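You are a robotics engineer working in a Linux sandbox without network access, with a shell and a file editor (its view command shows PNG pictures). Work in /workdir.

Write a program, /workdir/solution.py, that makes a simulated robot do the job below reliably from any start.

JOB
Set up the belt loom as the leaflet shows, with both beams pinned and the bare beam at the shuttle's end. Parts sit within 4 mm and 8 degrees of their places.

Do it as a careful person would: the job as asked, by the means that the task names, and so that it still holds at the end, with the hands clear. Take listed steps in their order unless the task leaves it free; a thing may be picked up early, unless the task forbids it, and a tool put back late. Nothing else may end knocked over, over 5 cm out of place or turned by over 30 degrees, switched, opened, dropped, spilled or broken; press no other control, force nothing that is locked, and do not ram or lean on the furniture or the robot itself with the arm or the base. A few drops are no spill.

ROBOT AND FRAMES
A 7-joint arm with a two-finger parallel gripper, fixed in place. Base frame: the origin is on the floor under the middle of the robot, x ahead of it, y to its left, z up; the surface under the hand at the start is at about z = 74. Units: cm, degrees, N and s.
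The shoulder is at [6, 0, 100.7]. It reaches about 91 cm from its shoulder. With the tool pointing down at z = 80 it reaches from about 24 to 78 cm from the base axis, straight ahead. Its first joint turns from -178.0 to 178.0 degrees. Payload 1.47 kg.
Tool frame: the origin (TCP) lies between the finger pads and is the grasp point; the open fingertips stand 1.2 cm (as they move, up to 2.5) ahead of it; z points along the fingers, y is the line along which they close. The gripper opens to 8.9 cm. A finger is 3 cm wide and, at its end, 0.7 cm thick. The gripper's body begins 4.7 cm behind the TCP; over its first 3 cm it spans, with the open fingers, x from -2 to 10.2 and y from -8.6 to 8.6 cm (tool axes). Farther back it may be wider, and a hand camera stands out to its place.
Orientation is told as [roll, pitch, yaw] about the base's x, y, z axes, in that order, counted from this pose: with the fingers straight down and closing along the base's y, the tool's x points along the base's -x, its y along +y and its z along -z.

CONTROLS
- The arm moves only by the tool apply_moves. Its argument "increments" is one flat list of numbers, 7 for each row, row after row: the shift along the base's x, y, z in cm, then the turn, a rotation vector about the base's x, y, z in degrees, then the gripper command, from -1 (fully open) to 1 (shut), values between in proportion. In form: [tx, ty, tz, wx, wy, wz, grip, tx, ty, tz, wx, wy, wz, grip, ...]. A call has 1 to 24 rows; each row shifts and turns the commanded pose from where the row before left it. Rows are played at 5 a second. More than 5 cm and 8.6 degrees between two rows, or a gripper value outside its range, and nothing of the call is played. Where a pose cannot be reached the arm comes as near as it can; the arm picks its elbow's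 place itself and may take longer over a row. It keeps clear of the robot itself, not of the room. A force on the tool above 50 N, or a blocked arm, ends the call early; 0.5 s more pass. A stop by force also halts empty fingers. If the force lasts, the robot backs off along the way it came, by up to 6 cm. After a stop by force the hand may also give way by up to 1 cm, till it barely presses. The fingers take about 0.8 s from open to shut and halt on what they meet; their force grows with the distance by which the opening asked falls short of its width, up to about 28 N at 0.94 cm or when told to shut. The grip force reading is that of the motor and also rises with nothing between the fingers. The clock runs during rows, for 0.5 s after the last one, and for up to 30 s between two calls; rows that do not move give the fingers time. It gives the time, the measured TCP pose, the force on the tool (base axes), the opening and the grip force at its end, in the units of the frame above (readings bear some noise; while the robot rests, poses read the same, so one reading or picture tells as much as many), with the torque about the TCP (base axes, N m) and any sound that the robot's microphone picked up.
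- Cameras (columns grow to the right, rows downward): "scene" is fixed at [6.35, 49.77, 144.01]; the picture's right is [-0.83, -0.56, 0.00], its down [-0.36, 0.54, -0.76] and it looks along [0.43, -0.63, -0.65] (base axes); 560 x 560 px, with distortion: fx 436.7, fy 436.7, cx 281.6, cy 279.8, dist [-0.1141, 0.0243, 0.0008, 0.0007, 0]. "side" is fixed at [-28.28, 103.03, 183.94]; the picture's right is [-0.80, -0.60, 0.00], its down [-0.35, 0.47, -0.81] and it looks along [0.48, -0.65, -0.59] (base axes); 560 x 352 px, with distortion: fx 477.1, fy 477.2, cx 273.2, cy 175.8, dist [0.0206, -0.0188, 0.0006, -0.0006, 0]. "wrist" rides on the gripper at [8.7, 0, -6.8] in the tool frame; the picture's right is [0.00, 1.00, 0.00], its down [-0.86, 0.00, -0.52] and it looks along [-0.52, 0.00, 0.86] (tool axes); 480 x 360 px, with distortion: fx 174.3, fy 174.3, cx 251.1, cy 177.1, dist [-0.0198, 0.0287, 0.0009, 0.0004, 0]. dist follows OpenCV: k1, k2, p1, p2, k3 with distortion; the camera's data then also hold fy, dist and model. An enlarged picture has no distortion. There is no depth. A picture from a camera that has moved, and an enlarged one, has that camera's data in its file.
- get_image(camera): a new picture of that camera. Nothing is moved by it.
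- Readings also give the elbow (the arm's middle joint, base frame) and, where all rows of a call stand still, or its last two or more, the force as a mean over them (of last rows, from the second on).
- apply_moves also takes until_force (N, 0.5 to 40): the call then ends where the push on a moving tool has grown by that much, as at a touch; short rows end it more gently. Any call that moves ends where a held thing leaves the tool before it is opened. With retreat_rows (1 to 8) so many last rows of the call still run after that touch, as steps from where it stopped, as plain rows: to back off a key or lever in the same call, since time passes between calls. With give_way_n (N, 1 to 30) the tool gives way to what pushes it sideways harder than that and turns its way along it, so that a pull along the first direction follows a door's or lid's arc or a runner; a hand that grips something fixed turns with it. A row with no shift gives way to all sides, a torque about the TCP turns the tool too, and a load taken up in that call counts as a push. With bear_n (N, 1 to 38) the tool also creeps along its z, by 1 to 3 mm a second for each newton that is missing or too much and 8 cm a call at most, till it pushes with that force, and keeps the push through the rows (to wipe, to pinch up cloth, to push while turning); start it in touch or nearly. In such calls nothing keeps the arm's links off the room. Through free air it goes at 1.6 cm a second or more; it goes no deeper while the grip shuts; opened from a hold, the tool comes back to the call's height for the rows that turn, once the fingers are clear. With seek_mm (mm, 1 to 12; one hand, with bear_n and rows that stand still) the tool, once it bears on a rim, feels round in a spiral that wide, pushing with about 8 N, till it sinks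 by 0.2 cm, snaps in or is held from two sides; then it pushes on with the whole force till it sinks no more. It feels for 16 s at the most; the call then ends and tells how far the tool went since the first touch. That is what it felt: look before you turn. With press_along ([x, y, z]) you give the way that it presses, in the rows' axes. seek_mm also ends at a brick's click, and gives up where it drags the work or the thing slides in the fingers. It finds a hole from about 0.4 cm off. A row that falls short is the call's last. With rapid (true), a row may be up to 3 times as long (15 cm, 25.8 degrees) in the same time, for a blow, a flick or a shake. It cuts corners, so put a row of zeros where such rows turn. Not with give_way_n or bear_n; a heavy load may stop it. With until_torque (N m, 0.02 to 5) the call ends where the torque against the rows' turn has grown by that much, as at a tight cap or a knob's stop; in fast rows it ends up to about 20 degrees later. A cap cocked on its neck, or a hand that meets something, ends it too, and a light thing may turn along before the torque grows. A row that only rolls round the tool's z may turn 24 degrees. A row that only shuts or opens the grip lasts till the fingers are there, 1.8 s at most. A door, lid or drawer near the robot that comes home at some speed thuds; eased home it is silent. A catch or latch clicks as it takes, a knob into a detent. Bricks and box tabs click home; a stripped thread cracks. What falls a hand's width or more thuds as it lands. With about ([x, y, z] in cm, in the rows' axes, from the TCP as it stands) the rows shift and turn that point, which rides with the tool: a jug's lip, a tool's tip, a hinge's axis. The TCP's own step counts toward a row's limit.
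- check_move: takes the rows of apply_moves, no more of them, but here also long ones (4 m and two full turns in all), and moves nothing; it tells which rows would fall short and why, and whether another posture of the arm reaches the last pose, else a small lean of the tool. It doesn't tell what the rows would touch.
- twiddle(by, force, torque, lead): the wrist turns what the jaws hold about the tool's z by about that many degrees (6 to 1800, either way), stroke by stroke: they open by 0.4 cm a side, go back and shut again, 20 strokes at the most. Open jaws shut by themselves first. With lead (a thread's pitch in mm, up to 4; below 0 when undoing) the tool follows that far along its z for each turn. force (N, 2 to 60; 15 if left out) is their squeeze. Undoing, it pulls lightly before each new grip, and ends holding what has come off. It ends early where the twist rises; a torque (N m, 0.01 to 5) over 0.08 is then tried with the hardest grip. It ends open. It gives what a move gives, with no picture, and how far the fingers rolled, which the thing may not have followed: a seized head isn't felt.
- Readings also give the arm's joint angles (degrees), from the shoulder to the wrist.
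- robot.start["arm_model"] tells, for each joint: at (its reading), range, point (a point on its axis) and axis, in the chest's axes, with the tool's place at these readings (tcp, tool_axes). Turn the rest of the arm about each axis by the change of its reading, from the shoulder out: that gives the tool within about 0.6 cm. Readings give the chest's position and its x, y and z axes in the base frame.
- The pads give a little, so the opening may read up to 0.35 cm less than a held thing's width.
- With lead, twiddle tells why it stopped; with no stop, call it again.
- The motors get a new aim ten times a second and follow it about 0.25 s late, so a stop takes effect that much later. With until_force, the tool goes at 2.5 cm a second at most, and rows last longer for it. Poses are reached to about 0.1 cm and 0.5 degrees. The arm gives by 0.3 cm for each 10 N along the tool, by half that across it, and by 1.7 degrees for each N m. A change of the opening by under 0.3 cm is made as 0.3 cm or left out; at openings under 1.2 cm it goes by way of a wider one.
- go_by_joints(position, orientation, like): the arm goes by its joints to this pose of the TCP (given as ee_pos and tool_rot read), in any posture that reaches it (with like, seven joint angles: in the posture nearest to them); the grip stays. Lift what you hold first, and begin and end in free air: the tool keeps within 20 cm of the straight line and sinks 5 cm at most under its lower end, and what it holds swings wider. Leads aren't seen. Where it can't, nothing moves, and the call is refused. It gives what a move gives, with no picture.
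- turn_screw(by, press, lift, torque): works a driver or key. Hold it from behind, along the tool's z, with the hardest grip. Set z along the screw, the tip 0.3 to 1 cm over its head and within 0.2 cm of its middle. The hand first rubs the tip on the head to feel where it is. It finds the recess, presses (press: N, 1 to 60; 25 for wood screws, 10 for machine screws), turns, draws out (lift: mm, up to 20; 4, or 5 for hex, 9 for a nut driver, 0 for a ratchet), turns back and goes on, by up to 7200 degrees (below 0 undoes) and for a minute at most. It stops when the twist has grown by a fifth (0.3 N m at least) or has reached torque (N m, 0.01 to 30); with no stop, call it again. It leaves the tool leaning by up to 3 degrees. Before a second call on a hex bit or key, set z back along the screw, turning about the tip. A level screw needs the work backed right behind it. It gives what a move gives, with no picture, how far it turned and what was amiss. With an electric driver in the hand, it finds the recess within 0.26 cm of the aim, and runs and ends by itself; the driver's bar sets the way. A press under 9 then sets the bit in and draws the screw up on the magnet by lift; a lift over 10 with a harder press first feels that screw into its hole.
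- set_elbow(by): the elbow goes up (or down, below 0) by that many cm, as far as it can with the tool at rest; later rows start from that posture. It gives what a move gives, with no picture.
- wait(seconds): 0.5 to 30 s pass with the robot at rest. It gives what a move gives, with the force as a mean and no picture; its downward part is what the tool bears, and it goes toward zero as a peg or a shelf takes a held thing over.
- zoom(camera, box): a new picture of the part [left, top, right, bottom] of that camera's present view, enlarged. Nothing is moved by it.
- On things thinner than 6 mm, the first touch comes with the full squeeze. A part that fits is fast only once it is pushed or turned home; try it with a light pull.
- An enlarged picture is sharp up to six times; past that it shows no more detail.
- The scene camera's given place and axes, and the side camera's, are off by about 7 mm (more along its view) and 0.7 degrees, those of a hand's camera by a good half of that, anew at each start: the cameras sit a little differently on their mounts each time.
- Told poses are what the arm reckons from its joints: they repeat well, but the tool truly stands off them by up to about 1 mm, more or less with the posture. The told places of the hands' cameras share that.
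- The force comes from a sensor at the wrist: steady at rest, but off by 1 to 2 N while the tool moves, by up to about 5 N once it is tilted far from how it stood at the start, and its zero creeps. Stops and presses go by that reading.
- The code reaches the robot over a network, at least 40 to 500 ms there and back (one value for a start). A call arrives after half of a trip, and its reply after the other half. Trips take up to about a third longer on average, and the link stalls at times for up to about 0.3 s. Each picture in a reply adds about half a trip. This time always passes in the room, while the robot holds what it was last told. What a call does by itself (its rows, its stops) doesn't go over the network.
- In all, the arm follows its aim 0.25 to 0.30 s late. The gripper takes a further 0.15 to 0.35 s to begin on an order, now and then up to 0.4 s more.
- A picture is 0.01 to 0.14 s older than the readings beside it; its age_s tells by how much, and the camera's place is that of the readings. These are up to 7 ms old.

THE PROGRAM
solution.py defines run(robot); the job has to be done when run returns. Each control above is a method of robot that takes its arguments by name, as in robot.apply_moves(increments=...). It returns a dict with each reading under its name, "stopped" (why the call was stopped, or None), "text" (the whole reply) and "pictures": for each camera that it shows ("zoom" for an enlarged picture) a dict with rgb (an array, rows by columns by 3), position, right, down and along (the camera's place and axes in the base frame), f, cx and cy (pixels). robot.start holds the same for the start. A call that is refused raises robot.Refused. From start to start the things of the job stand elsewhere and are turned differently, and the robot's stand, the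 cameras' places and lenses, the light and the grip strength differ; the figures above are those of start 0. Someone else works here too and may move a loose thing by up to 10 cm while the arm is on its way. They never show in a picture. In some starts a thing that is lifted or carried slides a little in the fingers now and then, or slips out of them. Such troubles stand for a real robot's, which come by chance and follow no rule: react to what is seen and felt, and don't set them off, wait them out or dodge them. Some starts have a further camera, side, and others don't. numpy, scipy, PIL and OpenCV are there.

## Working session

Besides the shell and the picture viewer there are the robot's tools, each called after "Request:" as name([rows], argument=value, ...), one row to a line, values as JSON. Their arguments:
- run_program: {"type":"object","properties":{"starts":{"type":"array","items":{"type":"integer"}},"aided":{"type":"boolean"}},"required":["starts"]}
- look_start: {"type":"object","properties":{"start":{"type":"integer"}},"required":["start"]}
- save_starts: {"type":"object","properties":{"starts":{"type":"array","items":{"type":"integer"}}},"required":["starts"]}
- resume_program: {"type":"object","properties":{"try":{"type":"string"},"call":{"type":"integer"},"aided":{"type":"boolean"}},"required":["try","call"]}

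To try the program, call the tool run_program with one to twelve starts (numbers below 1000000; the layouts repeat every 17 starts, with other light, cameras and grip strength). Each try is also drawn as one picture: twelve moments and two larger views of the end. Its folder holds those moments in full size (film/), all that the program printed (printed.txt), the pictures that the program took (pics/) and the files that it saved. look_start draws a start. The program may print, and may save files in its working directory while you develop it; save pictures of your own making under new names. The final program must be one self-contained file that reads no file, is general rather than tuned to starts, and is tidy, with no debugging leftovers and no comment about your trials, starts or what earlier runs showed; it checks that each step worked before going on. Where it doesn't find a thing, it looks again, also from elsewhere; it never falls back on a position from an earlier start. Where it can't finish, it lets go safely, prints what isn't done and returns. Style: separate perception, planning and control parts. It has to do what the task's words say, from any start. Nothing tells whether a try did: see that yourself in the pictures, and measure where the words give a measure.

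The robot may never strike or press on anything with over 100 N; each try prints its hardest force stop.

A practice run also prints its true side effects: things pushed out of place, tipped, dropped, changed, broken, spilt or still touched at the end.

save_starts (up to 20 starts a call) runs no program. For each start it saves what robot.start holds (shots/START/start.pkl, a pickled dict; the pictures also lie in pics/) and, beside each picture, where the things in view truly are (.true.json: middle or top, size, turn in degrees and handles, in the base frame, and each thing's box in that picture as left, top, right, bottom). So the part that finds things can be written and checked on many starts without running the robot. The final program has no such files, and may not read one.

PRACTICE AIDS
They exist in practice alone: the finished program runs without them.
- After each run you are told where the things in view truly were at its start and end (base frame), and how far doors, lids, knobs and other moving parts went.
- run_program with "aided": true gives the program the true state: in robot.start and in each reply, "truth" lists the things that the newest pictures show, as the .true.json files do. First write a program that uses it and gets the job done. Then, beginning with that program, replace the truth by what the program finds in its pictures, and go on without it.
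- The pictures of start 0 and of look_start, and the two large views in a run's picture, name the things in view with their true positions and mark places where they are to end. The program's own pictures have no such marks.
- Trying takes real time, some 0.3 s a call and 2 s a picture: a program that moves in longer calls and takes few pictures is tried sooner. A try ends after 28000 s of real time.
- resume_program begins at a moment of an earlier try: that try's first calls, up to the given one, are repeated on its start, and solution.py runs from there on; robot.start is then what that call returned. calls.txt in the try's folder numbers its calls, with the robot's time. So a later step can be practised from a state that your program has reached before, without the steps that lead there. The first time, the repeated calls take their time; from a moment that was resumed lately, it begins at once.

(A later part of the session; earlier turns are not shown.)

```bash
cd /workdir && cat src/00_head.py src/10_kit.py && cat dev/rp.py dev/t1.py dev/ed.py build.py
```

```text
"""Sets up the belt loom in the leaflet's order.

Units are centimetres, degrees and newtons; a pose is a 4 x 4 matrix. The file has five parts:
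geometry, the kit (shapes and places), perception, planning and control.
"""
import contextlib
import itertools
from collections import Counter, namedtuple
from functools import cached_property, lru_cache

import cv2
import numpy as np
from scipy import ndimage
from scipy.linalg import block_diag
from scipy.spatial.transform import Rotation


# ======================================================================================
# Geometry
# ======================================================================================

UP = np.array([0.0, 0.0, 1.0])


def frame(at=(0, 0, 0), turn=(0, 0, 0)):
    """The pose at a point, turned by a rotation vector."""
    pose = np.eye(4)
    pose[:3, :3] = cv2.Rodrigues(np.radians(np.array(turn, float)))[0]
    pose[:3, 3] = at
    return pose


def yawed(angle):
    return frame(turn=(0, 0, angle))


def raised(pose, height):
    return frame((0, 0, height)) @ pose


def nudged(pose, step):
    """The pose shifted by step[:3] and turned about its own origin by step[3:]."""
    moved = frame(turn=step[3:]) @ pose
    moved[:3, 3] = pose[:3, 3] + step[:3]
    return moved


def difference(pose, other):
    """The step that nudges other onto pose."""
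    turn = Rotation.from_matrix(pose[:3, :3] @ other[:3, :3].T).as_rotvec(degrees=True)
    return np.r_[pose[:3, 3] - other[:3, 3], turn]


def apart(pose, other):
    """How far apart two poses are, with ten degrees counted as one centimetre."""
    return length(difference(pose, other) * (1, 1, 1, 0.1, 0.1, 0.1))


def inverse(pose):
    back = np.eye(4)
    back[:3, :3] = pose[:3, :3].T
    back[:3, 3] = -pose[:3, 3] @ pose[:3, :3]
    return back


def carry(pose, points):
    return points @ pose[:3, :3].T + pose[:3, 3]


def length(vectors):
    return np.sqrt(np.einsum('...i,...i', vectors, vectors))


def unit(vectors):
    return vectors / np.maximum(length(vectors), 1e-12)[..., None]


def rectangle(half_x, half_y, cut=0.0):
    if cut:
        half = [[half_x - cut, -half_y], [half_x, cut - half_y],
                [half_x, half_y - cut], [half_x - cut, half_y]]
    else:
        half = [[half_x, -half_y], [half_x, half_y]]
    return np.vstack([half, np.negative(half)]).astype(float)


def circle(radius):
    angles = np.linspace(0, 2 * np.pi, 24, endpoint=False)
    return 1.003 * radius * np.c_[np.cos(angles), np.sin(angles)]


class Solid:
    """A convex solid lofted through outlines, given as (height, outline) from bottom to top.

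    Without a material it stands for the chamfered mouth of a hole, which only shows its rims.
    """

    def __init__(self, material, outlines, pose=np.eye(4)):
        self.material = material
        rings = np.array([carry(pose, np.c_[ring, np.full(len(ring), z)]) for z, ring in outlines])
        self.rings = rings
        self.corners = rings.reshape(-1, 3)
        following = np.roll(rings, -1, axis=1)
        sides = unit(np.cross(following[:-1] - rings[:-1], rings[1:] - rings[:-1]))
        cap = np.broadcast_to(pose[:3, 2], (1,) + rings.shape[1:])
        if material is None:
            faces = np.concatenate([-sides, cap])
            edges = [[rings], [following], [faces], [faces]]
        else:
            faces = np.concatenate([-cap, sides, cap])
            edges = [[rings, rings[:-1]], [following, rings[1:]],
                     [faces[:-1], sides], [faces[1:], np.roll(sides, 1, axis=1)]]
        self.edges = [np.concatenate(column).reshape(-1, 3) for column in edges]
        self.normals = np.vstack([sides.reshape(-1, 3), -pose[:3, 2], pose[:3, 2]])
        anchors = np.vstack([rings[:-1].reshape(-1, 3), rings[0, 0], rings[-1, 0]])
        self.offsets = np.sum(self.normals * anchors, axis=1)
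        self.centre = self.corners.mean(axis=0)
        self.radius = length(self.corners - self.centre).max()

    def hides(self, points, eye, skin=0.03):
        """Which of the points lie in the solid or behind it, as seen from the eye."""
        hidden = length(np.cross(unit(points - eye), self.centre - eye)) < self.radius
        if hidden.any():
            start = points[hidden] @ self.normals.T - self.offsets + skin
            end = self.normals @ eye - self.offsets + skin
            with np.errstate(all='ignore'):
                crossing = start / (start - end)
            enters = np.where(start > 0, np.where(end > 0, 2, crossing), 0).max(axis=1)
            leaves = np.where((start <= 0) & (end > 0), crossing, 1).min(axis=1)
            hidden[hidden] = enters < leaves
        return hidden

    def gap(self, points):
        """How far outside the solid each point lies at the least."""
        return (points @ self.normals.T - self.offsets).max(axis=1)

    def skin(self, spacing):
        """Points spread over the surface."""
        def divided(start, end):
            count = int(np.ceil(length(end - start).max() / spacing))
            return np.linspace(start, end, count + 1)

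        ends = [np.broadcast_to(ring.mean(axis=0), ring.shape) for ring in self.rings[[0, -1]]]
        rings = [ends[0], *self.rings, ends[1]]
        points = np.vstack([divided(ring, np.roll(ring, -1, axis=0)).reshape(-1, 3)
                            for lower, upper in zip(rings, rings[1:])
                            for ring in divided(lower, upper)])
        points = np.vstack([self.corners, points])
        cells = np.round(points / spacing).astype(int)
        return points[np.unique(cells, axis=0, return_index=True)[1]]


def box(material, x, y, z, pose=np.eye(4)):
    """A box between the given limits."""
    outline = rectangle(abs(x[1] - x[0]) / 2, abs(y[1] - y[0]) / 2) + [np.mean(x), np.mean(y)]
    return Solid(material, [(min(z), outline), (max(z), outline)], pose)


def slab(material, half_x, half_y, half_z, cut=0.0, chamfer=0.1, at=(0, 0, 0), both_sides=False):
    """A block that is chamfered on top or on both sides and, if wanted, has its corners cut."""
    full = rectangle(half_x, half_y, cut)
    face = rectangle(half_x - chamfer, half_y - chamfer, cut and cut - 0.586 * chamfer)
    bottom = [(-half_z, face), (chamfer - half_z, full)] if both_sides else [(-half_z, full)]
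    return Solid(material, [*bottom, (half_z - chamfer, full), (half_z, face)], frame(at))


def roller(material, radius, start, end, chamfer=0.0, height=0.0):
    """A cylinder along y."""
    start, end = sorted((start, end))
    rings = [(start + chamfer, circle(radius)), (end - chamfer, circle(radius))]
    if chamfer:
        rings = [(start, circle(radius - chamfer)), *rings, (end, circle(radius - chamfer))]
    return Solid(material, rings, frame((0, 0, height), (-90, 0, 0)))


def mouth(throat, rim, at, depth=0.12, turn=(0, 0, 0)):
    return Solid(None, [(-depth, throat), (0, rim)], frame(at, turn))


class Shape:
    """A union of convex solids, with points sampled along their edges."""

    def __init__(self, solids, spacing=0.15):
        self.solids = [solid for solid in solids if solid.material is not None]
        self.corners = np.vstack([solid.corners for solid in self.solids])
        self.radius = length(self.corners).max()
        self.materials = {solid.material for solid in self.solids}
        start, end, left, right = map(np.vstack, zip(*(solid.edges for solid in solids)))
        counts = np.maximum(1, np.round(length(end - start) / spacing).astype(int))
        edge = np.repeat(np.arange(len(start)), counts)
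        share = np.concatenate([(np.arange(count) + 0.5) / count for count in counts])
        self.points = start[edge] + share[:, None] * (end - start)[edge]
        self.spans = ((end - start) / counts[:, None])[edge]
        self.faces = left[edge], right[edge]
        self.on_rim = np.all(left == right, axis=1)[edge]
        self.crease = np.sqrt(np.clip(1 - np.sum(left * right, axis=1), 0, 1))[edge]
        self.crease[self.on_rim] = 1
        self.made_of = np.repeat([solid.material or 0 for solid in solids],
                                 [len(solid.edges[0]) for solid in solids])[edge]

    @cached_property
    def skin(self):
        """Points spread over the surface, and the material at each."""
        skins = [solid.skin(0.4) for solid in self.solids]
        materials = [solid.material for solid in self.solids]
        return np.vstack(skins), np.repeat(materials, [len(skin) for skin in skins])

    def hides(self, points, eye):
        hidden = np.zeros(len(points), bool)
        for solid in self.solids:
            hidden[~hidden] = solid.hides(points[~hidden], eye)
        return hidden

    def gap(self, points):
        return np.min([solid.gap(points) for solid in self.solids], axis=0)

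    def edges_seen_from(self, eye):
        """The edge points that show from the eye, and how plainly each should show (0 to 1)."""
        towards = unit(eye - self.points)
        left, right = (np.sum(towards * normals, axis=1) > 0 for normals in self.faces)
        plainness = np.where(left != right, 1.0, left * self.crease * (self.crease > 0.25))
        seen = np.flatnonzero(plainness)
        lifted = self.points[seen] + 0.6 * self.on_rim[seen, None] * towards[seen]
        seen = seen[~self.hides(lifted, eye)]
        return seen, plainness[seen]



# ======================================================================================
# The kit: what the things look like, how they rest, how they are held and where they go
# ======================================================================================

TABLE_TOP = 74.0
FINGERTIP = 2.5
UPRIGHT = (0, 0, 0)
PAINT, OAK, WALNUT, GREY, WHITE, RED, GREEN, BRASS, ANY = (1 << bit for bit in range(9))


def post_shape(height, slot):
    def section(inner, outer):
        return rectangle((outer - inner) / 2, 1.1) + [(inner + outer) / 2, 0]

    top, full = height / 2, section(slot / 2, 1.24)
    prong = [(top - 2.2, full), (top - 0.3, full), (top, section(slot / 2 + 0.2, 1.16))]
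    return Shape([box(OAK, (-1.24, 1.24), (-1.1, 1.1), (1.6 - top, top - 2.2)),
                  box(OAK, (-0.8, 0.8), (-0.8, 0.8), (-top, 1.6 - top)),
                  *(Solid(OAK, prong, yawed(side)) for side in (0, 180))])


def beam_shape(drum):
    solids = list(drum)
    for side in (-1, 1):
        solids += [roller(OAK, 0.6, side * 3.4, side * 6.2),
                   slab(OAK, 1.2, 1.4, 1.2, at=(0, side * 7.6, 0), both_sides=True),
                   mouth(circle(0.45), circle(0.6), (0, side * 7.8, 1.2), 0.15),
                   mouth(circle(0.45), circle(0.6), (0, side * 7.8, -1.2), 0.15, (0, 180, 0))]
    return Shape(solids)


def warp_drum():
    return [roller(RED, 1.12, -0.9, 0.9),
            *(roller(material, 1.12, side * start, side * end) for side in (-1, 1)
              for material, start, end in ((ANY, 0.9, 2.15), (RED, 2.15, 3.4)))]


def rod_shape():
    return Shape([*(roller(OAK, 0.72, side * 6.2, side * 7.3, 0.15) for side in (-1, 1)),
                  *(roller(OAK, 0.4, side * 3.2, side * 6.2) for side in (-1, 1)),
                  roller(ANY, 0.72, -3.2, 3.2)])


def pin_shape():
    shaft = [(-4.3, circle(0.2)), (-3.9, circle(0.4)), (2.5, circle(0.4))]
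    head = [(2.5, circle(0.8)), (3.9, circle(0.8)), (4.3, circle(0.6))]
    return Shape([Solid(BRASS, head), Solid(BRASS, shaft)])


def shuttle_shape():
    return Shape([roller(GREEN, 0.8, -2.8, 2.8, height=0.37),
                  slab(OAK, 1.4, 5.0, 0.9, 0.6, 0.2, (0, 0, -0.26), both_sides=True)])


def sockets(xs, ys):
    return [mouth(rectangle(0.835, 0.835), rectangle(0.952, 0.952), (x, y, 1.3))
            for x in xs for y in ys]


def base_shape():
    return Shape([slab(WALNUT, 16.5, 9.5, 1.3, 0.5),
                  *sockets((-13.5, -2.5, 13.5), (-4.8, 4.8)),
                  *(mouth(circle(0.49), circle(0.612), (x, -7.8, 1.3)) for x in (-13.5, 13.5)),
                  mouth(rectangle(1.49, 5.09, 0.65), rectangle(1.615, 5.22, 0.73), (5.5, 0, 1.3))])


def leaflet_shape():
    return Shape([box(WHITE, (-21, 21), (-14.85, 14.85), (-0.03, 0.03), frame(turn=(60, 0, 0)))], 0.5)


class Kind:
    """A sort of thing.

    rests: the turns by which it may lie on a flat top, the handiest first.
    lookalikes: the turns of its own after which it looks nearly the same.
    symmetry: the smallest turns about its own y and z after which it looks just the same.
    """

    def __init__(self, name, shape, count=1, rests=(UPRIGHT,), lookalikes=(), symmetry=(360, 180)):
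        self.name, self.shape, self.count = name, shape, count
        self.palette = sum(shape.materials - {ANY})
        self.rests = [frame(turn=turn) for turn in rests]
        self.lookalikes = np.array([frame(turn=turn) for turn in (UPRIGHT, *lookalikes)])
        self.twins = np.array([yawed(yaw) @ frame(turn=(0, roll, 0))
                               for yaw in range(0, 360, symmetry[1]) for roll in range(0, 360, symmetry[0])])

    def resting(self, turn, surface=TABLE_TOP):
        """The height of its middle where it lies on a surface, turned like that."""
        return surface - (self.shape.corners @ turn[2, :3]).min()

    def twin_nearest(self, pose, other):
        """Of the poses that look like this one, the one that is turned most like the other."""
        twins = pose @ self.twins
        return twins[np.argmax(np.sum(twins[:, :3, :3] * other[:3, :3], axis=(1, 2)))]

    def mismatch(self, pose, other):
        """The distance and the angle between two poses of it."""
        step = difference(self.twin_nearest(pose, other), other)
        return length(step[:3]), length(step[3:])


def post_kind(name, height, slot, count):
    return Kind(name, post_shape(height, slot), count, [UPRIGHT, (90, 0, 0), (0, 90, 0)],
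                [(0, 0, 90), (180, 0, 0), 180 * unit(np.array([1, 1, 0]))])


def beam_kind(name, drum):
    return Kind(name, beam_shape(drum), 1, [UPRIGHT, (0, 90, 0), (90, 0, 0)], [(0, 90, 0)], (180, 180))


BASE = Kind('loom base', base_shape(), lookalikes=[(0, 0, 180)], symmetry=(360, 360))
LEAFLET = Kind('leaflet', leaflet_shape(), symmetry=(360, 360))
POST_RACK = Kind('post rack', Shape([slab(GREY, 8.5, 5.5, 1.3, 0.2), *sockets((-6, 0, 6), (-3, 3))]))
PIN_RACK = Kind('pin rack', Shape([slab(GREY, 4.25, 8.5, 1.8, 0.2)]))
RED_BEAM = beam_kind('red warp beam', warp_drum())
BARE_BEAM = beam_kind('bare beam', [roller(OAK, 1.04, -3.4, 3.4, 0.15)])
SHUTTLE = Kind('shuttle', shuttle_shape(), 1, [UPRIGHT, (90, 0, 0), (0, 90, 0), (0, 152, 0)])
ROD = Kind('heddle rod', rod_shape(), 1, [UPRIGHT, (90, 0, 0)], symmetry=(3, 180))
TALL_POST = post_kind('tall post', 11.6, 0.92, 2)
SHORT_POST = post_kind('short post', 7.6, 1.32, 4)
PIN = Kind('pin', pin_shape(), 2, [(86.5, 0, 0)], symmetry=(360, 3))
POSTS = (TALL_POST, SHORT_POST)
BEAMS = (RED_BEAM, BARE_BEAM)
STANDS = (BASE, POST_RACK, PIN_RACK)
PARTS = (*BEAMS, SHUTTLE, ROD, *POSTS, PIN)
KINDS = (BASE, LEAFLET, POST_RACK, PIN_RACK, *PARTS)

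# A place that a stand has for a part, in the stand's frame.
Berth = namedtuple('Berth', 'stand kind pose')
LOOM = [Berth(BASE, SHUTTLE, frame((5.5, 0, 1.86))),
        *(Berth(BASE, SHORT_POST, frame((x, y, 3.5))) for x in (-13.5, 13.5) for y in (-4.8, 4.8)),
        *(Berth(BASE, TALL_POST, frame((-2.5, y, 5.5))) for y in (-4.8, 4.8)),
        Berth(BASE, RED_BEAM, frame((-13.5, 0, 5.7))),
        Berth(BASE, BARE_BEAM, frame((13.5, 0, 5.7))),
        *(Berth(BASE, PIN, frame((x, -7.8, 4.4))) for x in (-13.5, 13.5)),
        Berth(BASE, ROD, frame((-2.5, 0, 9.5)))]
RACKED = [*(Berth(POST_RACK, kind, frame((x, y, z), (0, 0, yaw)))
            for kind, z in ((SHORT_POST, 3.5), (TALL_POST, 5.5))
            for x in (-6, 0, 6) for y in (-3, 3) for yaw in (0, 90)),
          *(Berth(PIN_RACK, PIN, frame((x, y, 3.1))) for x in (-2.5, 2.5) for y in (-3, 3)),
          *(Berth(PIN_RACK, ROD, frame((x, 0, 2.15))) for x in (-1.5, 1.5))]

# How far off its seat a part that is home may be seen: along and about the seat's axes.
# A beam may be rolled, as its pin rights it.
PLAY = {SHUTTLE: (0.25, 0.25, 0.22, 2.5, 5, 3),
        **dict.fromkeys(POSTS, (0.3, 0.3, 0.35, 4, 4, 6)),
        **dict.fromkeys(BEAMS, (0.3, 0.5, 0.25, 2.5, 24, 2)),
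        PIN: (0.45, 0.45, 0.3, 5, 5, 5),
        ROD: (0.3, 0.5, 0.25, 3, 5, 3)}

# A width of a part that the fingers can span, with the best choices first.
#   places: where the pads may meet it (y and z in its own frame).
#   turns: the turns of the hand that span it (about z, then about y).
#   depths: how far the fingertips may reach past that place.
#   nips: further depths, each with how far off the pads' middle that place then lies.
Hold = namedtuple('Hold', 'width cost places turns depths nips', defaults=[()])
# How a part is held and put in.
#   tilts: how the hand may lean about the closing line.
#   entry: how far above its seat it first meets the loom.
Handling = namedtuple('Handling', 'holds tilts entry')
LAST_RESORT = 40
SLIGHT_TILTS = (0, 8, 16, 24, 32, 45, 58)
ALL_TILTS = (0, 10, 20, 30, 45, 60, 75, 90, 105, 120, 135)


def along(*places, height=0):
    return [(y, height) for y in places]


def spanning(spins=(90, 270), rolls=(0,)):
    return list(itertools.product(spins, rolls))


def shuttle_handling():
    places, depths = (0, 1.5, -1.5, 3, -3), (0.45, 0.1, -0.3)
    diagonal = Hold(3.13, 8, along(*places, height=-0.26), spanning(rolls=(-153, 153)), (0.7, 0.4, 0.1))
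    return Handling([Hold(2.8, 0, along(*places), spanning(rolls=(0, 180)), depths),
                     Hold(2.3, 4, along(*places), spanning(rolls=(-90, 90)), depths), diagonal], ALL_TILTS, 0.6)


def post_handling(heights, span=None):
    places, depths = [(0, z) for z in heights], (1.3, 0.6, -0.2)
    holds = [Hold(2.48, 0, places, spanning(), depths), Hold(2.2, 4, places, spanning((0, 180)), depths)]
    if span:
        holds.append(Hold(span, LAST_RESORT, along(0), spanning(range(0, 360, 90), (-90, 90)), depths))
    return Handling(holds, ALL_TILTS, 1.5)


def beam_handling(width):
    depths = (0.85, 0.4, 0.15)
    return Handling([Hold(width, 0, along(0, 1.8, -1.8), spanning(rolls=range(-135, 136, 15)), depths),
                     Hold(2.4, LAST_RESORT, along(7.6, -7.6), spanning(rolls=(-90, 0, 90)), depths)],
                    SLIGHT_TILTS, 2.8)


def pin_handling():
    turns = spanning(range(0, 360, 15))
    return Handling([Hold(width, cost, places, turns, (0.2,), [(0.45, -1.05), (0.45, 1.05)])
                     for width, cost, places in ((1.6, 0, [(0, 3.25)]), (0.8, LAST_RESORT, [(0, 0), (0, -2.5)]))],
                    ALL_TILTS, 6.8)


def rod_handling():
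    return Handling([Hold(1.44, cost, places, spanning(rolls=range(-180, 180, 15)), (0.55, 0.3, 0.05))
                     for cost, places in ((0, along(0, 1.5, -1.5)), (LAST_RESORT, along(3, -3, 6.75, -6.75)))],
                    SLIGHT_TILTS, 2.5)


HANDLING = {SHUTTLE: shuttle_handling(),
            SHORT_POST: post_handling((1, 1.9, 2.7, 0, -1.4), 7.6),
            TALL_POST: post_handling((3, 3.9, 4.7, 1.5, -1, -3.4)),
            RED_BEAM: beam_handling(2.24),
            BARE_BEAM: beam_handling(2.08),
            PIN: pin_handling(),
            ROD: rod_handling()}


@lru_cache(maxsize=None)
def fingers(opening):
    """The two fingers with their knuckles, in the tool's frame."""
    def section(side, thickness):
        return rectangle(1.55, thickness / 2) + [0, side * (opening + thickness) / 2]

    knuckle = 5.4 - 0.14 * opening
    pieces = ([(1.0, 0.7), (FINGERTIP, 0.7)], [(-1.5, 1.4), (1.0, 1.4)],
              [(-9.0, knuckle), (-3.8, knuckle), (-1.5, 1.4)])
    return Kind('fingers', Shape([Solid(ANY, [(z, section(side, thickness)) for z, thickness in piece])
                                  for side in (-1, 1) for piece in pieces], 5.0))


PALM = np.vstack([solid.skin(1.0) for solid in (
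    Solid(ANY, [(-30, rectangle(4.5, 5.5, 2)), (-7.5, rectangle(4.5, 5.5, 2)), (-4.3, rectangle(2.5, 5.5, 1))]),
    box(ANY, (-6.3, -3.4), (-2.2, 2.2), (-13, -7.5)),
    box(ANY, (3, 11.5), (-2.6, 2.6), (-11, -4.3)))])

# replay helpers for final-build runs (pics only)
exec(open('/workdir/dev/dbg.py').read())
import json
def loadrun(run,camrun=None):
    d='/workdir/runs/'+run
    calls=[l.split() for l in open(d+'/calls.txt')]
    ts=[float(c[1]) for c in calls if c[3]=='zoom']; fs=sorted(glob.glob(d+'/pics/*_zoom.png'))
    def pic(f):
        p=json.load(open(f[:-3]+'json')); p['rgb']=np.ascontiguousarray(cv2.imread(f)[...,::-1]); return p
    w=pic(d+'/pics/000_wrist.png')
    cam=Camera(w,np.eye(4))
    if camrun:
        f=sorted(glob.glob('/workdir/runs/%s/dbg/*_sight.pkl'%camrun))[0]; k=pickle.load(open(f,'rb')); cam.pose,cam.paint=k['cam']
        cam.mount=inverse(k['tool'])@k['views'][0][3]
    def view(i,width=None):
        v=View(cam,pic(fs[i])); tool=v.pose@inverse(cam.mount)
        if width: v.screens=[Body(fingers(width),tool)]
        return v,tool
    return ts,view,cam
exec(open('/workdir/dev/load.py').read())
for n in sys.argv[1:]:
    d=pickle.load(open(f'/workdir/runs/006_start{n}/d3.pkl','rb')); st=pickle.load(open(f'/workdir/runs/006_start{n}/start.pkl','rb'))
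    th=list({(t['name'],tuple(t['centre'])):t for s in d for t in s['truth']}.values())
    cam=Camera(st['pictures']['wrist'],np.eye(4)); views=[View(cam,s['pic']) for s in d if s['cam']=='wrist']
    t0=time.time(); bn=Bench(); ok=bn.calibrate(views)
    print(n,ok,end=' '); out=[]
    bn.review(views)
    for lead in bn.search(views,None,np.zeros(3),100):
        if lead.support>FAINT and lead.kind in bn.missing(None): out.append('LEAD %s %.2f %s'%(lead.kind.name,lead.support,fmt(lead.pose)))
    for b in bn.bodies:
        k,r=b.kind,b.support; ts=[t for t in th if t['name'].endswith(k.name)]; e=''
        if ts and (k is not LEAFLET or r<.6):
            t=min(ts,key=lambda t:length(b.centre-t['centre'])); m=k.mismatch(b.pose,frame(t['centre'],(0,0,t['yaw'])))
            e=' ERR %.2f %.1f t%d'%(*m,t['tilt']) if m[0]>.25 or (m[1]>3 and not t['tilt']) else ''
        out.append('%s %.2f%s'%(k.name[:5],r,e))
    print(' '.join(out),[k.name for k in bn.missing(None)],'%.0fs'%(time.time()-t0))
    if os.environ.get('P'): mont([overlay(views[i],bn.bodies,z=2) for i in eval(os.environ['P'])],'/tmp/a.png',2,0)
def sub(f,a,b,n=1):
    f='/workdir/'+f; s=open(f).read(); assert s.count(a)>=1,('missing',a[:60]); assert n!=1 or s.count(a)==1,('many',a[:60]); open(f,'w').write(s.replace(a,b))
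def span(f,a,z,b):
    f='/workdir/'+f; s=open(f).read(); i=s.index(a); j=s.index(z,i+1) if z else len(s); open(f,'w').write(s[:i]+b+s[j:])
H,K,P,PL,C='src/00_head.py','src/10_kit.py','src/20_perception.py','src/30_planning.py','src/40_control.py'
import glob,sys
s=''.join(open(f).read() for f in sorted(glob.glob('/workdir/src/*.py')))
if 'final' in sys.argv: s=''.join(l for l in s.splitlines(True) if not l.rstrip().endswith('# DEV'))
else:
    s+=open('/workdir/dev/tail.py').read()
    for a in sys.argv[1:]: s+=open(a).read()
open('/workdir/solution.py','w').write(s); compile(s,'solution.py','exec'); print(len(s.splitlines()),'lines')
```

```bash
cd /workdir && sed -n 315,555p src/20_perception.py
```

```text
                                    for thing, prior in zip(self.free, self.priors)])
            step = np.zeros(len(drift))
            for _ in range(5):
                trust = weights / (1 + ((slopes @ step - offsets) / tolerance) ** 2) ** 2
                step = np.linalg.solve(slopes.T @ (trust[:, None] * slopes) + self.stiffness,
                                       slopes.T @ (trust * offsets) - self.stiffness @ drift)
            self.move(step)
        return self


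def scan(shape, view, turns, shifts, count=6):
    """Of all the given poses under all the given shifts, the few that lie on the most edge."""
    maps, found = view.edge_maps(2), []
    for pose in turns:
        seen, plainness = shape.edges_seen_from(carry(inverse(pose), view.true_pose[:3, 3]))
        shown, _ = view.showing(carry(pose, shape.points[seen]), [], 150)
        if len(shown) < 10:
            continue
        points, spans = shape.points[seen[shown]], shape.spans[seen[shown]]
        pixels, depths = view.project(carry(pose, points))
        along = view.project(carry(pose, points + spans))[0] - pixels
        directions = np.round(np.arctan2(along[:, 0], -along[:, 1]) * 8 / np.pi).astype(int) % 8
        weights = plainness[shown] * length(along) * depths ** 2
        pixels = view.project((carry(pose, points) + shifts[:, None]).reshape(-1, 3))[0]
        columns, rows = np.clip(pixels + 0.5, 0, view.size - 1).astype(int).T.reshape(2, len(shifts), -1)
        scores = maps[directions, rows, columns] @ weights / weights.sum()
        for _ in range(2):
            found.append((scores.max(), frame(shifts[scores.argmax()]) @ pose))
            scores[length(shifts - shifts[scores.argmax()]) < 0.4] = 0
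    return [pose for _, pose in sorted(found, key=lambda entry: -entry[0])[:count]]


def edge_support(body, views, screens):
    """The share of the body's edges that the views show where they should be."""
    found, expected = 0.0, 20.0
    for view in views:
        trace = Trace(body, view, screens, 0.04)
        if trace.count:
            offsets, clearness = trace.nearest_edges()
            found += trace.weights @ (np.sqrt(clearness) * np.exp(-2 * (offsets / trace.reach) ** 2))
            expected += trace.weights.sum()
    return found / expected


def colour_support(body, views, screens):
    """The share of the body's surface that shows in the right colour, for its worst material."""
    points, materials = body.shape.skin
    points = carry(body.pose, points)
    found, expected = np.zeros((2, len(points)))
    for view in views:
        shown, _ = view.showing(points, {body, *screens}, 500)
        found[shown] += view.materials_at(points[shown]) & materials[shown] > 0
        expected[shown] += 1
    doubt = 1 + 0.02 * expected.sum()
    return min((found[materials == material].sum() + doubt) / (expected[materials == material].sum() + doubt)
               for material in body.shape.materials)


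def hole_support(beam, views, screens):
    """Whether the faces of a beam's ends that should show holes do, and the others not (-1 to 1)."""
    rings = np.c_[np.vstack([circle(0.25), circle(0.85)]), np.zeros(48)]
    found, expected = 0.0, 0.05
    for view, roll, y in itertools.product(views, range(0, 360, 90), (-7.8, 7.8)):
        face = beam.pose @ frame(turn=(0, roll, 0)) @ frame((0, y, 1.2))
        weight = face[:3, 2] @ unit(view.true_pose[:3, 3] - face[:3, 3]) - 0.5
        if weight > 0 and len(view.showing(carry(face, rings), screens, 100)[0]) == len(rings):
            middle, rim = np.log(view.sample(view.rgb, carry(face, rings)) + 4.0).reshape(2, -1).mean(axis=1)
            found += weight * np.clip(2 * (rim - middle) - 1, -1, 1) * (-1 if roll % 180 else 1)
            expected += weight
    return found / expected


def support(body, views, screens):
    return edge_support(body, views, screens) * np.sqrt(colour_support(body, views, screens))


@lru_cache(maxsize=None)
def probes(shape):
    """Points just inside and just outside of a shape's edges."""
    depth = 0.35 if shape.radius < 9.5 else 1.2
    chosen = np.random.default_rng(0).permutation(np.flatnonzero(~shape.on_rim))
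    points, outward = shape.points[chosen], unit(sum(shape.faces)[chosen])
    inner, outer = points - depth * outward, points + (depth + 0.6) * outward
    plain = [solid for solid in shape.solids if solid.material != ANY]
    usable = (shape.gap(outer) > 0.5) & (np.min([solid.gap(points) for solid in plain], axis=0) < 0.01)
    return inner[usable][:160], outer[usable][:160]


def berth_poses(kind, stands):
    """The poses of all places that the stands have for a kind, whichever way round they are."""
    return [stand.pose @ way @ berth.pose for stand in stands for way in stand.kind.lookalikes
            for berth in RACKED + LOOM if berth.stand is stand.kind and berth.kind is kind]


def table_top(views):
    """Points all over the table's top, and those of them at which its paint shows."""
    ground = Volume.CORNER + Volume.CELL * np.argwhere(np.ones((*Volume.CELLS[:2], 1))) + 0.25 * UP
    painted = (sum(view.materials_at(ground) & PAINT > 0 for view in views) >= 2).reshape(Volume.CELLS[:2])
    patches, _ = ndimage.label(ndimage.binary_opening(painted, iterations=2))
    top = np.uint8((patches > 0) & (np.bincount(patches.ravel())[patches] > 1000))
    if top.any():
        top = cv2.erode(cv2.fillConvexPoly(top, cv2.convexHull(cv2.findNonZero(top)), 1), None, iterations=2)
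    return ground[top.ravel() > 0], ground[cv2.erode(painted & top, None).ravel() > 0]


class Volume:
    """The space over some ground through which no view sees the table's paint."""

    CELL = 0.5
    CORNER = np.array([0.0, -90.0, TABLE_TOP - 0.25])
    CELLS = (240, 360, 72)
    STRIDES = np.array([CELLS[1] * CELLS[2], CELLS[2], 1])

    def __init__(self, views, ground, height, known=()):
        layers = []
        for level in np.arange(self.CELL / 2, height, self.CELL):
            points = ground + level * UP
            for view in views:
                points = points[view.materials_at(points) & PAINT == 0]
            layers.append(points)
        self.points = np.vstack(layers)
        self.seen = np.column_stack([view.materials_at(self.points) for view in views])
        self.explain(known)

    def explain(self, bodies):
        """Take away what the bodies account for."""
        for body in bodies:
            left = length(self.points - body.centre) > body.shape.radius + 1
            left[~left] = body.gap(self.points[~left]) > 0.1
            self.points, self.seen = self.points[left], self.seen[left]

    def shares(self, materials):
        """For each point, the share of the views that see one of the materials there."""
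        looks = np.count_nonzero(self.seen, axis=1)
        return np.count_nonzero(self.seen & materials, axis=1) / np.maximum(looks, 3)

    def index(self, offsets):
        return np.round(offsets / self.CELL).astype(int) @ self.STRIDES

    def evidence(self, kind):
        """A function that rates a pose of this kind, when shifted sideways by each of some spots."""
        cells = np.zeros(np.prod(self.CELLS), np.float32)
        cells.put(self.index(self.points - self.CORNER), self.shares(kind.palette) ** 2, mode='clip')

        def rate(pose, spots=np.zeros((1, 3)), thinning=1):
            inside, outside = (
                cells.take(self.index(spots)[:, None] + self.index(carry(pose, points[::thinning]) - self.CORNER),
                           mode='clip').mean(axis=1) for points in probes(kind.shape))
            return inside - outside

        return rate

    def guesses(self, kind, stands):
        """Scores and poses at which a thing of this kind could rest, best first."""
        rate = self.evidence(kind)
        found = [(1.35 * rate(pose)[0], pose) for pose in berth_poses(kind, stands)]
        for rest in kind.rests:
            core = kind.shape.solids[-1 if rest[2, 2] < -0.5 else 0]
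            likely = self.points[self.shares(core.material) > 0.3]
            surfaces = np.full(len(likely), TABLE_TOP)
            for stand in stands:
                surfaces[stand.underlies(likely)] = stand.centre[2] + stand.shape.corners[:, 2].max()
            for surface in np.unique(surfaces):
                lying = raised(rest, kind.resting(rest, surface))
                anchor = carry(lying, core.centre)
                spots = likely[(surfaces == surface) & (abs(likely[:, 2] - anchor[2]) <= self.CELL / 2)] * (1 - UP)
                for yaw in range(0, 360, 6):
                    found += self.peaks(rate, yawed(yaw) @ frame(anchor * (UP - 1)) @ lying, spots)
        return sorted(found, key=lambda guess: -guess[0])

    def leaning_guesses(self, kind):
        """The same for a part that has come to rest at any angle, against something else."""
        rate, core = self.evidence(kind), kind.shape.solids[0]
        merit = self.shares(core.material) + 2 * self.shares(kind.palette)
        likely, merit = self.points[merit > 1.4], merit[merit > 1.4]
        _, tiles, bulk = np.unique(likely[:, :2] // 6, axis=0, return_inverse=True, return_counts=True)
        spots = likely[np.argsort(bulk[tiles.ravel()] / 1000 - merit)[:4000]] - self.CORNER * UP
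        found = []
        for turn in Rotation.random(1500, random_state=0).as_rotvec(degrees=True):
            found += self.peaks(rate, frame(self.CORNER * UP, turn) @ frame(-core.centre), spots)
        return sorted(found, key=lambda guess: -guess[0])

    @staticmethod
    def peaks(rate, pose, spots):
        spots = spots[np.argsort(-rate(pose, spots, 8))[:60]]
        scores = rate(pose, spots)
        while len(scores) and scores.max() > 0.1:
            spot = spots[scores.argmax()]
            yield scores.max(), frame(spot) @ pose
            scores[length(spots - spot) < 2.5] = 0


# The support at which a fit is worth a closer look, may be believed, or is beyond doubt.
FAINT, CREDIBLE, SURE = 0.25, 0.36, 0.57
RESTING = (0.3, 0.3, 0.06, 0.5, 0.5, 7.0)
LEANING = (0.3, 0.3, 0.3, 7.0, 7.0, 7.0)


def best_fit(kind, poses, views, screens, spread=RESTING):
    """Fit a thing of this kind from each of the poses; give the one that the views bear out best.

    In doubt it is an upright one, or the first.
    """
    def merit(body):
        holes = hole_support(body, views, screens) if kind in BEAMS else 0
        return body.support * (1 + 0.15 * holes) + 0.03 * body.pose[2, 2] + 0.02 * (body is bodies[0])

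    bodies = [Body(kind, pose) for pose in poses]
    for body in bodies:
        for _ in range(2 if spread is LEANING else 1):
            Fit(views, {body: spread}, screens).search(1.2).refine(0.5, 0.25, 0.12, 0.06)
        body.pose = max(body.pose @ kind.twins, key=lambda twin: twin[2, 1] + twin[2, 2])
        sunk = kind in PARTS and body.corners[:, 2].min() < TABLE_TOP - 0.35
        body.support = 0.0 if sunk else support(body, views, screens)
        note('guess', kind.name, body.pose, body.support)  # DEV
    return max(bodies, key=merit)


def plausible(body, views, known):
    """Whether the body is not inside a known one, nor mostly hidden, nor afloat in the air."""
    points = carry(body.pose, probes(body.shape)[0])
    shown, whole = (sum(len(view.showing(points, screens, 60)[0]) for view in views) for screens in (known, []))
    skin = carry(body.pose, body.shape.skin[0])
    gaps = [other.gap(skin).min() for other in known if body.near(other)]
    return not body.clashes(known) and shown > 0.25 * whole and min([skin[:, 2].min() - TABLE_TOP, *gaps]) < 0.7


def find(kind, count, guesses, views, known, spread=RESTING):
    """Bodies of this kind at the likeliest spots, best first; the search ends when so many are sure."""
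    found = []
    while guesses and len(found) < count + 6 and sum(body.support > SURE for body in found) < count:
        top_score, top_pose = guesses[0]
        if Body(kind, top_pose).clashes(known, 0.3):
            guesses = guesses[1:]
            continue
        near = [length(pose[:2, 3] - top_pose[:2, 3]) < 0.6 * kind.shape.radius for _, pose in guesses]
        rivals = []
        for score, pose in itertools.compress(guesses, near):
            if len(rivals) == 8 or (rivals and score < 0.6 * top_score):
                break
            if all(kind.mismatch(pose, other)[1] > 20 or abs(pose[2, 3] - other[2, 3]) > 0.5
```

```bash
cd /workdir && cat src/40_control.py
```

```text
# ======================================================================================
# Control
# ======================================================================================

class Setback(Exception):
    """A step did not go as planned."""


class Arm:
    """Moves the tool and the fingers, and takes pictures with the hand camera."""

    FULL_OPENING = 8.88

    def __init__(self, robot):
        self.robot, self.reading = robot, robot.start
        self.linkage = Linkage(robot.start)
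        self.grip = -1.0
        self.camera = Camera(robot.start['pictures']['wrist'], self.tool)

    @property
    def tool(self):
        turn = Rotation.from_euler('xyz', self.reading['tool_rot'], degrees=True)
        return frame(self.reading['ee_pos'], turn.as_rotvec(degrees=True)) @ FINGERS_DOWN

    @property
    def width(self):
        return round(self.reading['width'], 1)

    @property
    def hand(self):
        return Body(fingers(self.width), self.tool)

    def play(self, steps, **options):
        """Play rows of steps. Tells whether all of them ran."""
        for first in range(0, len(steps), 24):
            rows = [float(value) for step in steps[first:first + 24] for value in (*step, self.grip)]
            self.reading = self.robot.apply_moves(increments=rows, **options)
            if self.reading['stopped']:
                note('stopped', self.reading['stopped'][8:60], self.reading['force'], self.tool)  # DEV
                return False
        return True

    def move(self, pose, pace=3.0, **options):
        """Go straight to a pose, at so many centimetres a row."""
        step = difference(pose, self.tool)
        count = int(max(length(step[:3]) / pace, length(step[3:]) / 7)) + 1
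        return self.play([step / count] * count, **options)

    def settle(self, pose, tolerance=0.03):
        """Go to a pose, correcting for the friction in the joints until the tool stands over it."""
        for _ in range(8):
            self.move(pose, 0.5)
            if length(difference(pose, self.tool)[:2]) < tolerance:
                break
        note('settle', _, difference(self.tool, pose))  # DEV

    def bear_down(self, **options):
        self.play(np.zeros((2, 6)), bear_n=7, press_along=[0, 0, -1], **options)

    def swing(self, pose, splits=3):
        """Go to a pose by the joints. Tells whether the tool got there.

        A way that is refused is halved. Its smallest pieces are gone straight, as the arm then
        steers its elbow round the robot's own body.
        """
        start, end = self.linkage.posture(self.tool), self.linkage.posture(pose)
        if end is None:
            raise Setback('a pose is out of reach')
        turn = Rotation.from_matrix((pose @ FINGERS_DOWN.T)[:3, :3]).as_euler('xyz', degrees=True)
        try:
            self.reading = self.robot.go_by_joints(position=pose[:3, 3].tolist(), orientation=turn.tolist(),
                                                   like=end.tolist())
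        except self.robot.Refused:
            note('detour', splits)  # DEV
            if not splits or start is None:
                return self.move(pose, 1.5)
            halfway = self.linkage.forward((start + end) / 2)[0]
            return self.swing(halfway, splits - 1) and self.swing(pose, splits - 1)
        if self.reading['stopped']: note('swing stopped', self.reading['stopped'])  # DEV
        return not self.reading['stopped']

    def open_to(self, width):
        self.grip = float(np.clip(1 - 2 * width / self.FULL_OPENING, -1, 1))
        self.play([np.zeros(6)])

    def look(self, points=None):
        """A view of the points, or else of all that lies in front of the fingers."""
        if points is None:
            points = carry(self.tool, np.array([[16, -26, 26], [16, 26, 26], [-22, 0, 26]]))
        reply = self.robot.zoom(camera='wrist', box=self.camera.box_round(points, self.tool))
        return View(self.camera, reply['pictures']['zoom'], [self.hand])


class Job:
    """Builds the loom part by part, checking each step and looking round afresh after a setback."""

    PATIENCE = 28
    SHIFTS = ((0, 0), (-0.08, 0), (0.08, 0), (-0.2, 0), (0.2, 0), (0, 0.1), (0, -0.1))

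    def __init__(self, robot):
        self.arm, self.bench = Arm(robot), Bench()
        self.planner = Planner(self.arm.linkage, self.bench)
        self.troubles = (Setback, robot.Refused)
        self.surveys = self.fumbles = self.effort = 0
        self.unsure = True
        self.calibrated = self.just_surveyed = False
        self.held = self.grip = None

    # Getting about

    def carried(self):
        """The held part, at its present pose."""
        self.held.pose = self.arm.tool @ inverse(self.grip.pose)
        return self.held

    def load(self):
        """Points on the hand and on what it holds, in the tool's frame."""
        points = hand_points(self.arm.width)
        if self.held:
            points = np.vstack([points, carry(inverse(self.grip.pose), self.held.shape.skin[0])])
        return points

    def check_hold(self):
        if self.held and self.arm.width < self.grip.width - 0.6:
            name, self.held = self.held.kind.name, None
            raise Setback(f'the {name} slipped out of the fingers')

    def insist(self, arrived):
        self.check_hold()
        if not arrived:
            raise Setback('the arm was stopped on its way')

    def reach(self, pose, pace, **options):
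        """Go straight to a pose for work, making sure that the tool gets there."""
        self.insist(self.arm.move(pose, pace, **options))
        if apart(pose, self.arm.tool) > 1:
            self.planner.missed_poses.append(pose)
            raise Setback('the arm fell short of a pose')
        if apart(pose, self.arm.tool) > 0.4: note('short', difference(self.arm.tool, pose))  # DEV

    def cross(self, pose):
        """Go up, and across above everything to a place over the pose."""
        lifted, over = self.planner.route(self.arm.tool, pose, self.load())
        if apart(lifted, self.arm.tool) > 0.5:
            self.insist(self.arm.move(lifted))
        self.insist(self.arm.swing(over))

    def rise(self):
        self.arm.move(raised(self.arm.tool, np.clip(CRUISE + 5 - self.arm.tool[2, 3], 0, HOVER)), 1.5)

    # Looking

    def look_at(self, *bodies):
        return self.arm.look(np.vstack([body.corners for body in bodies]))

    def views_from(self, poses, points=None):
        if not self.held:
            self.arm.open_to(self.arm.FULL_OPENING)
        views = []
        for pose in poses:
            self.cross(pose)
            if apart(pose, self.arm.tool) > 1:
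                self.insist(self.arm.move(pose))
            views.append(self.arm.look(points))
            if self.held:
                views[-1].ignore(Body(self.held.kind, self.carried().pose))
        return views

    def loom_views(self):
        base = self.bench.base
        return self.views_from(self.planner.viewpoints(base.centre + 3 * UP, self.load()),
                               np.vstack([base.corners, base.corners + 6 * UP]))

    def views_round(self, spot, reach):
        return self.views_from(self.planner.viewpoints(spot, self.load()),
                               spot + reach * np.vstack([np.eye(3), -np.eye(3)]))

    def search(self, views, spot, reach):
        for lead in self.bench.search(views, self.held, spot, reach) if views else ():
            close_views = self.views_round(lead.centre, lead.shape.radius + 3)
            if close_views:
                self.bench.examine(lead, close_views)

    def survey(self):
        """Look over the whole table; then, while a part is missing, closely at one patch after another."""
        views = self.views_from(survey_poses(self.surveys))
        self.surveys += 1
        if not self.calibrated and self.bench.calibrate(views):
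            self.calibrated = self.bench.calibrate(self.loom_views() + views)
        if self.calibrated:
            self.bench.review(views)
            self.search(views, np.zeros(3), 100)
        show('survey', views, self.bench.bodies, [])  # DEV
        if not self.bench.all(BASE):
            raise Setback('the base was not found')
        for spot in self.bench.patches(21):
            if not set(self.bench.missing(self.held)) & set(PARTS):
                break
            self.effort += 0.3
            views = self.views_round(spot, 17)
            self.search(views, spot, 18)
            note('patch', spot, len(views), [kind.name for kind in self.bench.missing(self.held)])  # DEV
            if views: show('patch', views, self.bench.bodies, [])  # DEV
        self.just_surveyed = True

    def approach(self, pose, height):
        """Go to a height over the pose, if a look from above shows nothing new round it."""
        self.cross(raised(pose, height))
        surveyed, self.just_surveyed = self.just_surveyed, False
        if not surveyed:
            spot = pose[:3, 3] * (1 - UP) + TABLE_TOP * UP
            view = self.arm.look(spot + np.c_[circle(14), np.zeros(24)])
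            if self.held:
                view.ignore(self.carried())
            if self.bench.stranger_near(spot, view):
                show('stranger', [view], self.bench.bodies, [])  # DEV
                raise Setback('something on the table has been moved')
        self.reach(raised(pose, height), 2.0)

    # Picking

    def close_in(self, plan):
        """Come down over the part, looking on the way. Gives the pose to grip it at, if the plan holds."""
        part, grip = plan.part, plan.grip
        planned = part.pose @ grip.pose
        tips = carry(planned, hand_points(self.arm.width))[:, 2].min()
        above = min(part.corners[:, 2].max() + 0.8 - tips, HOVER - 1)
        for height, options in ((above, {'pace': 1.5}), (0.5, {'pace': 0.5, 'until_force': 5})):
            if not self.bench.inspect(part, part.pose @ part.kind.lookalikes, [self.look_at(part)]):
                self.bench.refute(part)
                raise Setback(f'the {part.kind.name} is not where it was seen')
            part.pose = part.kind.twin_nearest(part.pose, planned @ inverse(grip.pose))
            tool = part.pose @ grip.pose
            if apart(tool, planned) > 1.2 or part in self.bench.fitted():
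                return None
            self.reach(raised(tool, height), **options)
        return tool

    def pick(self, plan):
        """Take up the plan's part. Tells whether it did; if not, the part lies otherwise than it seemed."""
        part, grip = plan.part, plan.grip
        self.arm.open_to(grip.width + plan.pick_slack)
        self.approach(part.pose @ grip.pose, HOVER)
        self.planner.failed_styles[grip.style] += 1
        tool = self.close_in(plan)
        if tool is None:
            self.rise()
            return False
        self.arm.settle(raised(tool, 0.5), 0.08)
        if not self.arm.move(tool, 0.15, until_force=4):
            self.arm.move(raised(self.arm.tool, 0.08))
        note('at pick', difference(self.arm.tool, tool)[:3], self.arm.reading['force'])  # DEV
        self.arm.open_to(0)
        note('shut', self.arm.reading['width'], self.arm.reading['force'])  # DEV
        if abs(self.arm.width - grip.width) > 0.4:
            self.arm.open_to(max(self.arm.width, grip.width) + plan.pick_slack)
            self.bench.refute(part)
            raise Setback(f'the fingers did not get the {part.kind.name}')
        self.bench.take(part)
        miss = (inverse(tool) @ self.arm.tool)[:3, 3]
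        self.held, self.grip = part, grip._replace(pose=grip.pose @ frame(miss * (1, 0, 1)))
        self.fumbles = 0
        self.planner.failed_styles.clear()
        self.insist(self.arm.move(frame(lift_off(part)) @ self.arm.tool, 0.7))
        return True

    def drag(self, plan):
        """Press lightly on a part with the shut fingertips, and draw it along."""
        self.arm.open_to(0)
        self.approach(plan.tool, HOVER)
        self.bench.refute(plan.part)
        self.reach(raised(plan.tool, 0.8), 0.7, until_force=4)
        self.arm.settle(raised(plan.tool, 0.8), 0.08)
        if not self.arm.move(raised(plan.tool, -0.7), 0.15, until_force=2):
            self.arm.play([np.r_[plan.shift / 10, 0, 0, 0]] * 10, bear_n=4, press_along=[0, 0, -1])
        note('dragged', difference(self.arm.tool, plan.tool)[:3], self.arm.reading['force'])  # DEV
        self.unsure = True

    # Placing

    def beam_under(self, pin_seat):
        """The beam that a pin goes through, and its berth."""
        berth = min((berth for berth in LOOM if berth.kind in BEAMS),
                    key=lambda berth: length((self.bench.base.pose @ berth.pose - pin_seat)[:3, 3]))
        if not self.bench.occupant(berth):
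            raise Setback(f'the {berth.kind.name} is out of its place')
        return self.bench.occupant(berth), berth

    def sight(self, plan):
        """Fit the loom and the held part in the same views.

        Gives two poses of the tool: the one over which the part enters, and the one that seats it.
        """
        part, goal = self.carried(), plan.goal
        views = [self.arm.look(np.vstack([part.corners + UP, part.corners - 2 * UP]))]
        if not fit_held(part, views[0], self.arm.hand):
            show('sight', views, self.bench.bodies + [part], [])  # DEV
            raise Setback(f'the {part.kind.name} cannot be made out between the fingers')
        self.grip = self.grip._replace(pose=inverse(part.pose) @ self.arm.tool)
        offset = np.zeros(3)
        if plan.berth:
            views.append(self.look_at(self.bench.base))
            if not self.bench.refit_base(views, [part]):
                raise Setback('the base is no longer where it was')
            goal = self.bench.seat(plan.berth, goal)
        if plan.berth and part.kind is PIN:
            if not self.bench.inspect_seated(*self.beam_under(goal), views, [part]):
                raise Setback('a beam is out of its slots')
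            beam, _ = self.beam_under(goal)
            offset = min((carry(beam.pose, np.array([0, y, 1.2])) - goal[:3, 3] for y in (-7.8, 7.8)), key=length)
        show('sight', views, self.bench.bodies + [part], [])  # DEV
        note('sight', difference(part.pose, goal), offset)  # DEV
        return frame(offset * (1 - UP)) @ goal @ self.grip.pose, goal @ self.grip.pose

    def beam_tipped(self, plan):
        """Whether the pin has pushed the beam's end down instead of entering its hole."""
        beam, berth = self.beam_under(plan.goal)
        return not self.bench.inspect_seated(beam, berth, [self.look_at(beam)], [self.carried()])

    def lower(self, plan, entering, seated):
        """Lower the held part into its berth by feel. Tells whether it went in."""
        arm, kind = self.arm, self.held.kind
        entry, lowest = HANDLING[kind].entry, raised(seated, plan.drop)
        home = lowest[2, 3] + PLAY[kind][2]
        arm.settle(raised(entering, entry + 0.25))
        going = arm.move(raised(entering, entry - 0.35), 0.12, until_force=8)
        note('entered', going, difference(arm.tool, entering)[:3], arm.reading['force'])  # DEV
        if going and kind is PIN:
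            going = not self.beam_tipped(plan) and arm.move(raised(seated, entry - 1.5), 0.2, until_force=8)
        if going:
            arm.move(raised(lowest, -0.15), 0.25, until_force=6)
        self.check_hold()
        for options in ({}, {'seek_mm': 3}):
            if kind in POSTS and home < arm.tool[2, 3] < home + entry:
                arm.bear_down(**options)
                note('seek' if options else 'bear', difference(arm.tool, seated)[:3])  # DEV
                self.check_hold()
        note('lowered', difference(arm.tool, seated)[:3], arm.reading['force'])  # DEV
        return arm.tool[2, 3] < home

    def insert(self, plan, entering):
        """Try until the part goes in: each miss is followed by a try where the chamfer pushed it to."""
        for shift in self.SHIFTS:
            offset = self.arm.tool[:3, :2] @ shift * (1 - UP)
            for _ in range(2):
                self.reach(raised(entering, HANDLING[self.held.kind].entry + 0.8), 0.7)
                entering, seated = self.sight(plan)
                if self.lower(plan, frame(offset) @ entering, frame(offset) @ seated):
                    return
                offset = np.clip(difference(self.arm.tool, entering)[:3], -0.3, 0.3) * (1 - UP)
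        raise Setback(f'the {self.held.kind.name} does not go in')

    def let_go(self, slack):
        self.bench.bodies.append(self.carried())
        self.held = None
        self.arm.open_to(self.grip.width + slack)
        self.arm.move(raised(self.arm.tool, HOVER), 1.5)

    def set_aside(self):
        """Put the held part down by feel alone, on bare table if that can be reached."""
        goal = self.planner.blind_goal()
        with contextlib.suppress(*self.troubles):
            self.cross(raised(goal, 2 * self.held.shape.radius))
        if self.held:
            self.arm.move(raised(self.arm.tool, goal[2, 3] - self.arm.tool[2, 3]), 0.5, until_force=4)
            self.let_go(3.0)

    def check(self, plan):
        """Look where the part has come to rest; from three sides if that does not seem to be its berth."""
        part, berth = plan.part, plan.berth
        views = [self.look_at(part)]
        if berth:
            views.append(self.look_at(self.bench.base))
            seen = self.bench.refit_base(views) and self.bench.inspect_seated(part, berth, views)
            if not seen or self.bench.occupant(berth) is not part:
                note('doubt', seen)  # DEV
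                seen = self.bench.inspect_seated(part, berth, self.views_round(part.centre, part.shape.radius + 3))
        else:
            seen = self.bench.inspect(part, [plan.goal, part.pose], views)
        note('check', inverse(self.bench.base.pose) @ part.pose)  # DEV
        if not seen:
            self.bench.bodies.remove(part)
            raise Setback(f'the {part.kind.name} is not where it was put')

    def place(self, plan):
        """Put the held part in its place, unless it has slid so far that a new plan is needed."""
        planned = plan.goal @ self.grip.pose
        self.approach(planned, 3.5 + (HANDLING[self.held.kind].entry if plan.berth else 0))
        entering, seated = self.sight(plan)
        if apart(seated, planned) > 0.6:
            return
        if plan.berth:
            self.insert(plan, entering)
        else:
            self.reach(raised(seated, 0.6), 0.5, until_force=6)
            self.arm.move(raised(seated, -0.3), 0.12, until_force=3)
        self.let_go(plan.place_slack)
        self.check(plan)

    # The whole job

    def step(self):
        if self.held:
            plan = self.planner.onward(self.carried(), self.grip)
        else:
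            plan = self.planner.next_move(self.fumbles)
        if plan is NO_PLAN:
            for part in itertools.filterfalse(self.bench.berthed, self.bench.loose()) if not self.held else ():
                self.bench.refute(part)
            raise Setback(f'no way was found to fit the {self.planner.due_berths()[0].kind.name}')
        if isinstance(plan, Drag): note('==== plan drag', plan.part.kind.name, plan.cost, plan.tool, plan.shift)  # DEV
        else: note('==== plan', plan.part.kind.name, plan.cost, plan.part.pose @ plan.grip.pose, plan.goal @ plan.grip.pose, plan.pick_slack, plan.place_slack, bool(plan.berth))  # DEV
        if isinstance(plan, Drag):
            self.drag(plan)
        elif self.held or self.pick(plan):
            self.place(plan)

    def confirm(self):
        """Look at the finished loom from three sides. Tells whether every part is in its place."""
        views = self.loom_views()
        if not self.bench.refit_base(views):
            raise Setback('the base is no longer where it was')
        for berth in LOOM:
            part = self.bench.occupant(berth)
            if part and not self.bench.inspect_seated(part, berth, views):
                self.bench.bodies.remove(part)
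                raise Setback(f'a {part.kind.name} is out of its place')
            note('final', berth.kind.name, part and difference(inverse(self.bench.seat(berth, part.pose)) @ part.pose, np.eye(4)))  # DEV
        return not self.bench.open_berths()

    def take_stock(self):
        """Get clear and look round. A part that would not go in twice is put down, to be taken anew."""
        self.rise()
        self.fumbles += 1
        if self.held and self.fumbles > 2:
            self.set_aside()
        self.survey()
        self.unsure = False

    def work(self):
        """Build the loom. Raises the last setback if no headway is made for too long."""
        best, last = 0, Setback('no headway was made')
        while self.effort < self.PATIENCE:
            self.effort += 1
            try:
                if self.unsure:
                    self.take_stock()
                if self.held or self.bench.open_berths():
                    self.step()
                elif self.confirm():
                    return
            except self.troubles as trouble:
                note('SETBACK', trouble)  # DEV
                self.unsure, last = True, trouble
            if len(self.bench.fitted()) > best:
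                best, self.effort = len(self.bench.fitted()), 0
        raise last

    def give_up(self, reason):
        """Put down what is held, get clear and tell what is not done."""
        undone = Counter(berth.kind.name for berth in self.bench.open_berths())
        with contextlib.suppress(*self.troubles):
            self.rise()
            if self.held:
                self.set_aside()
        print(f'The loom is not finished ({reason}). Not seen in place:',
              ', '.join(f'{count} x {name}' for name, count in undone.items()) or 'the last check failed')


def run(robot):
    job = Job(robot)
    try:
        job.work()
    except Exception as trouble:
        traceback.print_exc(file=_log)  # DEV
        job.give_up(trouble)
```

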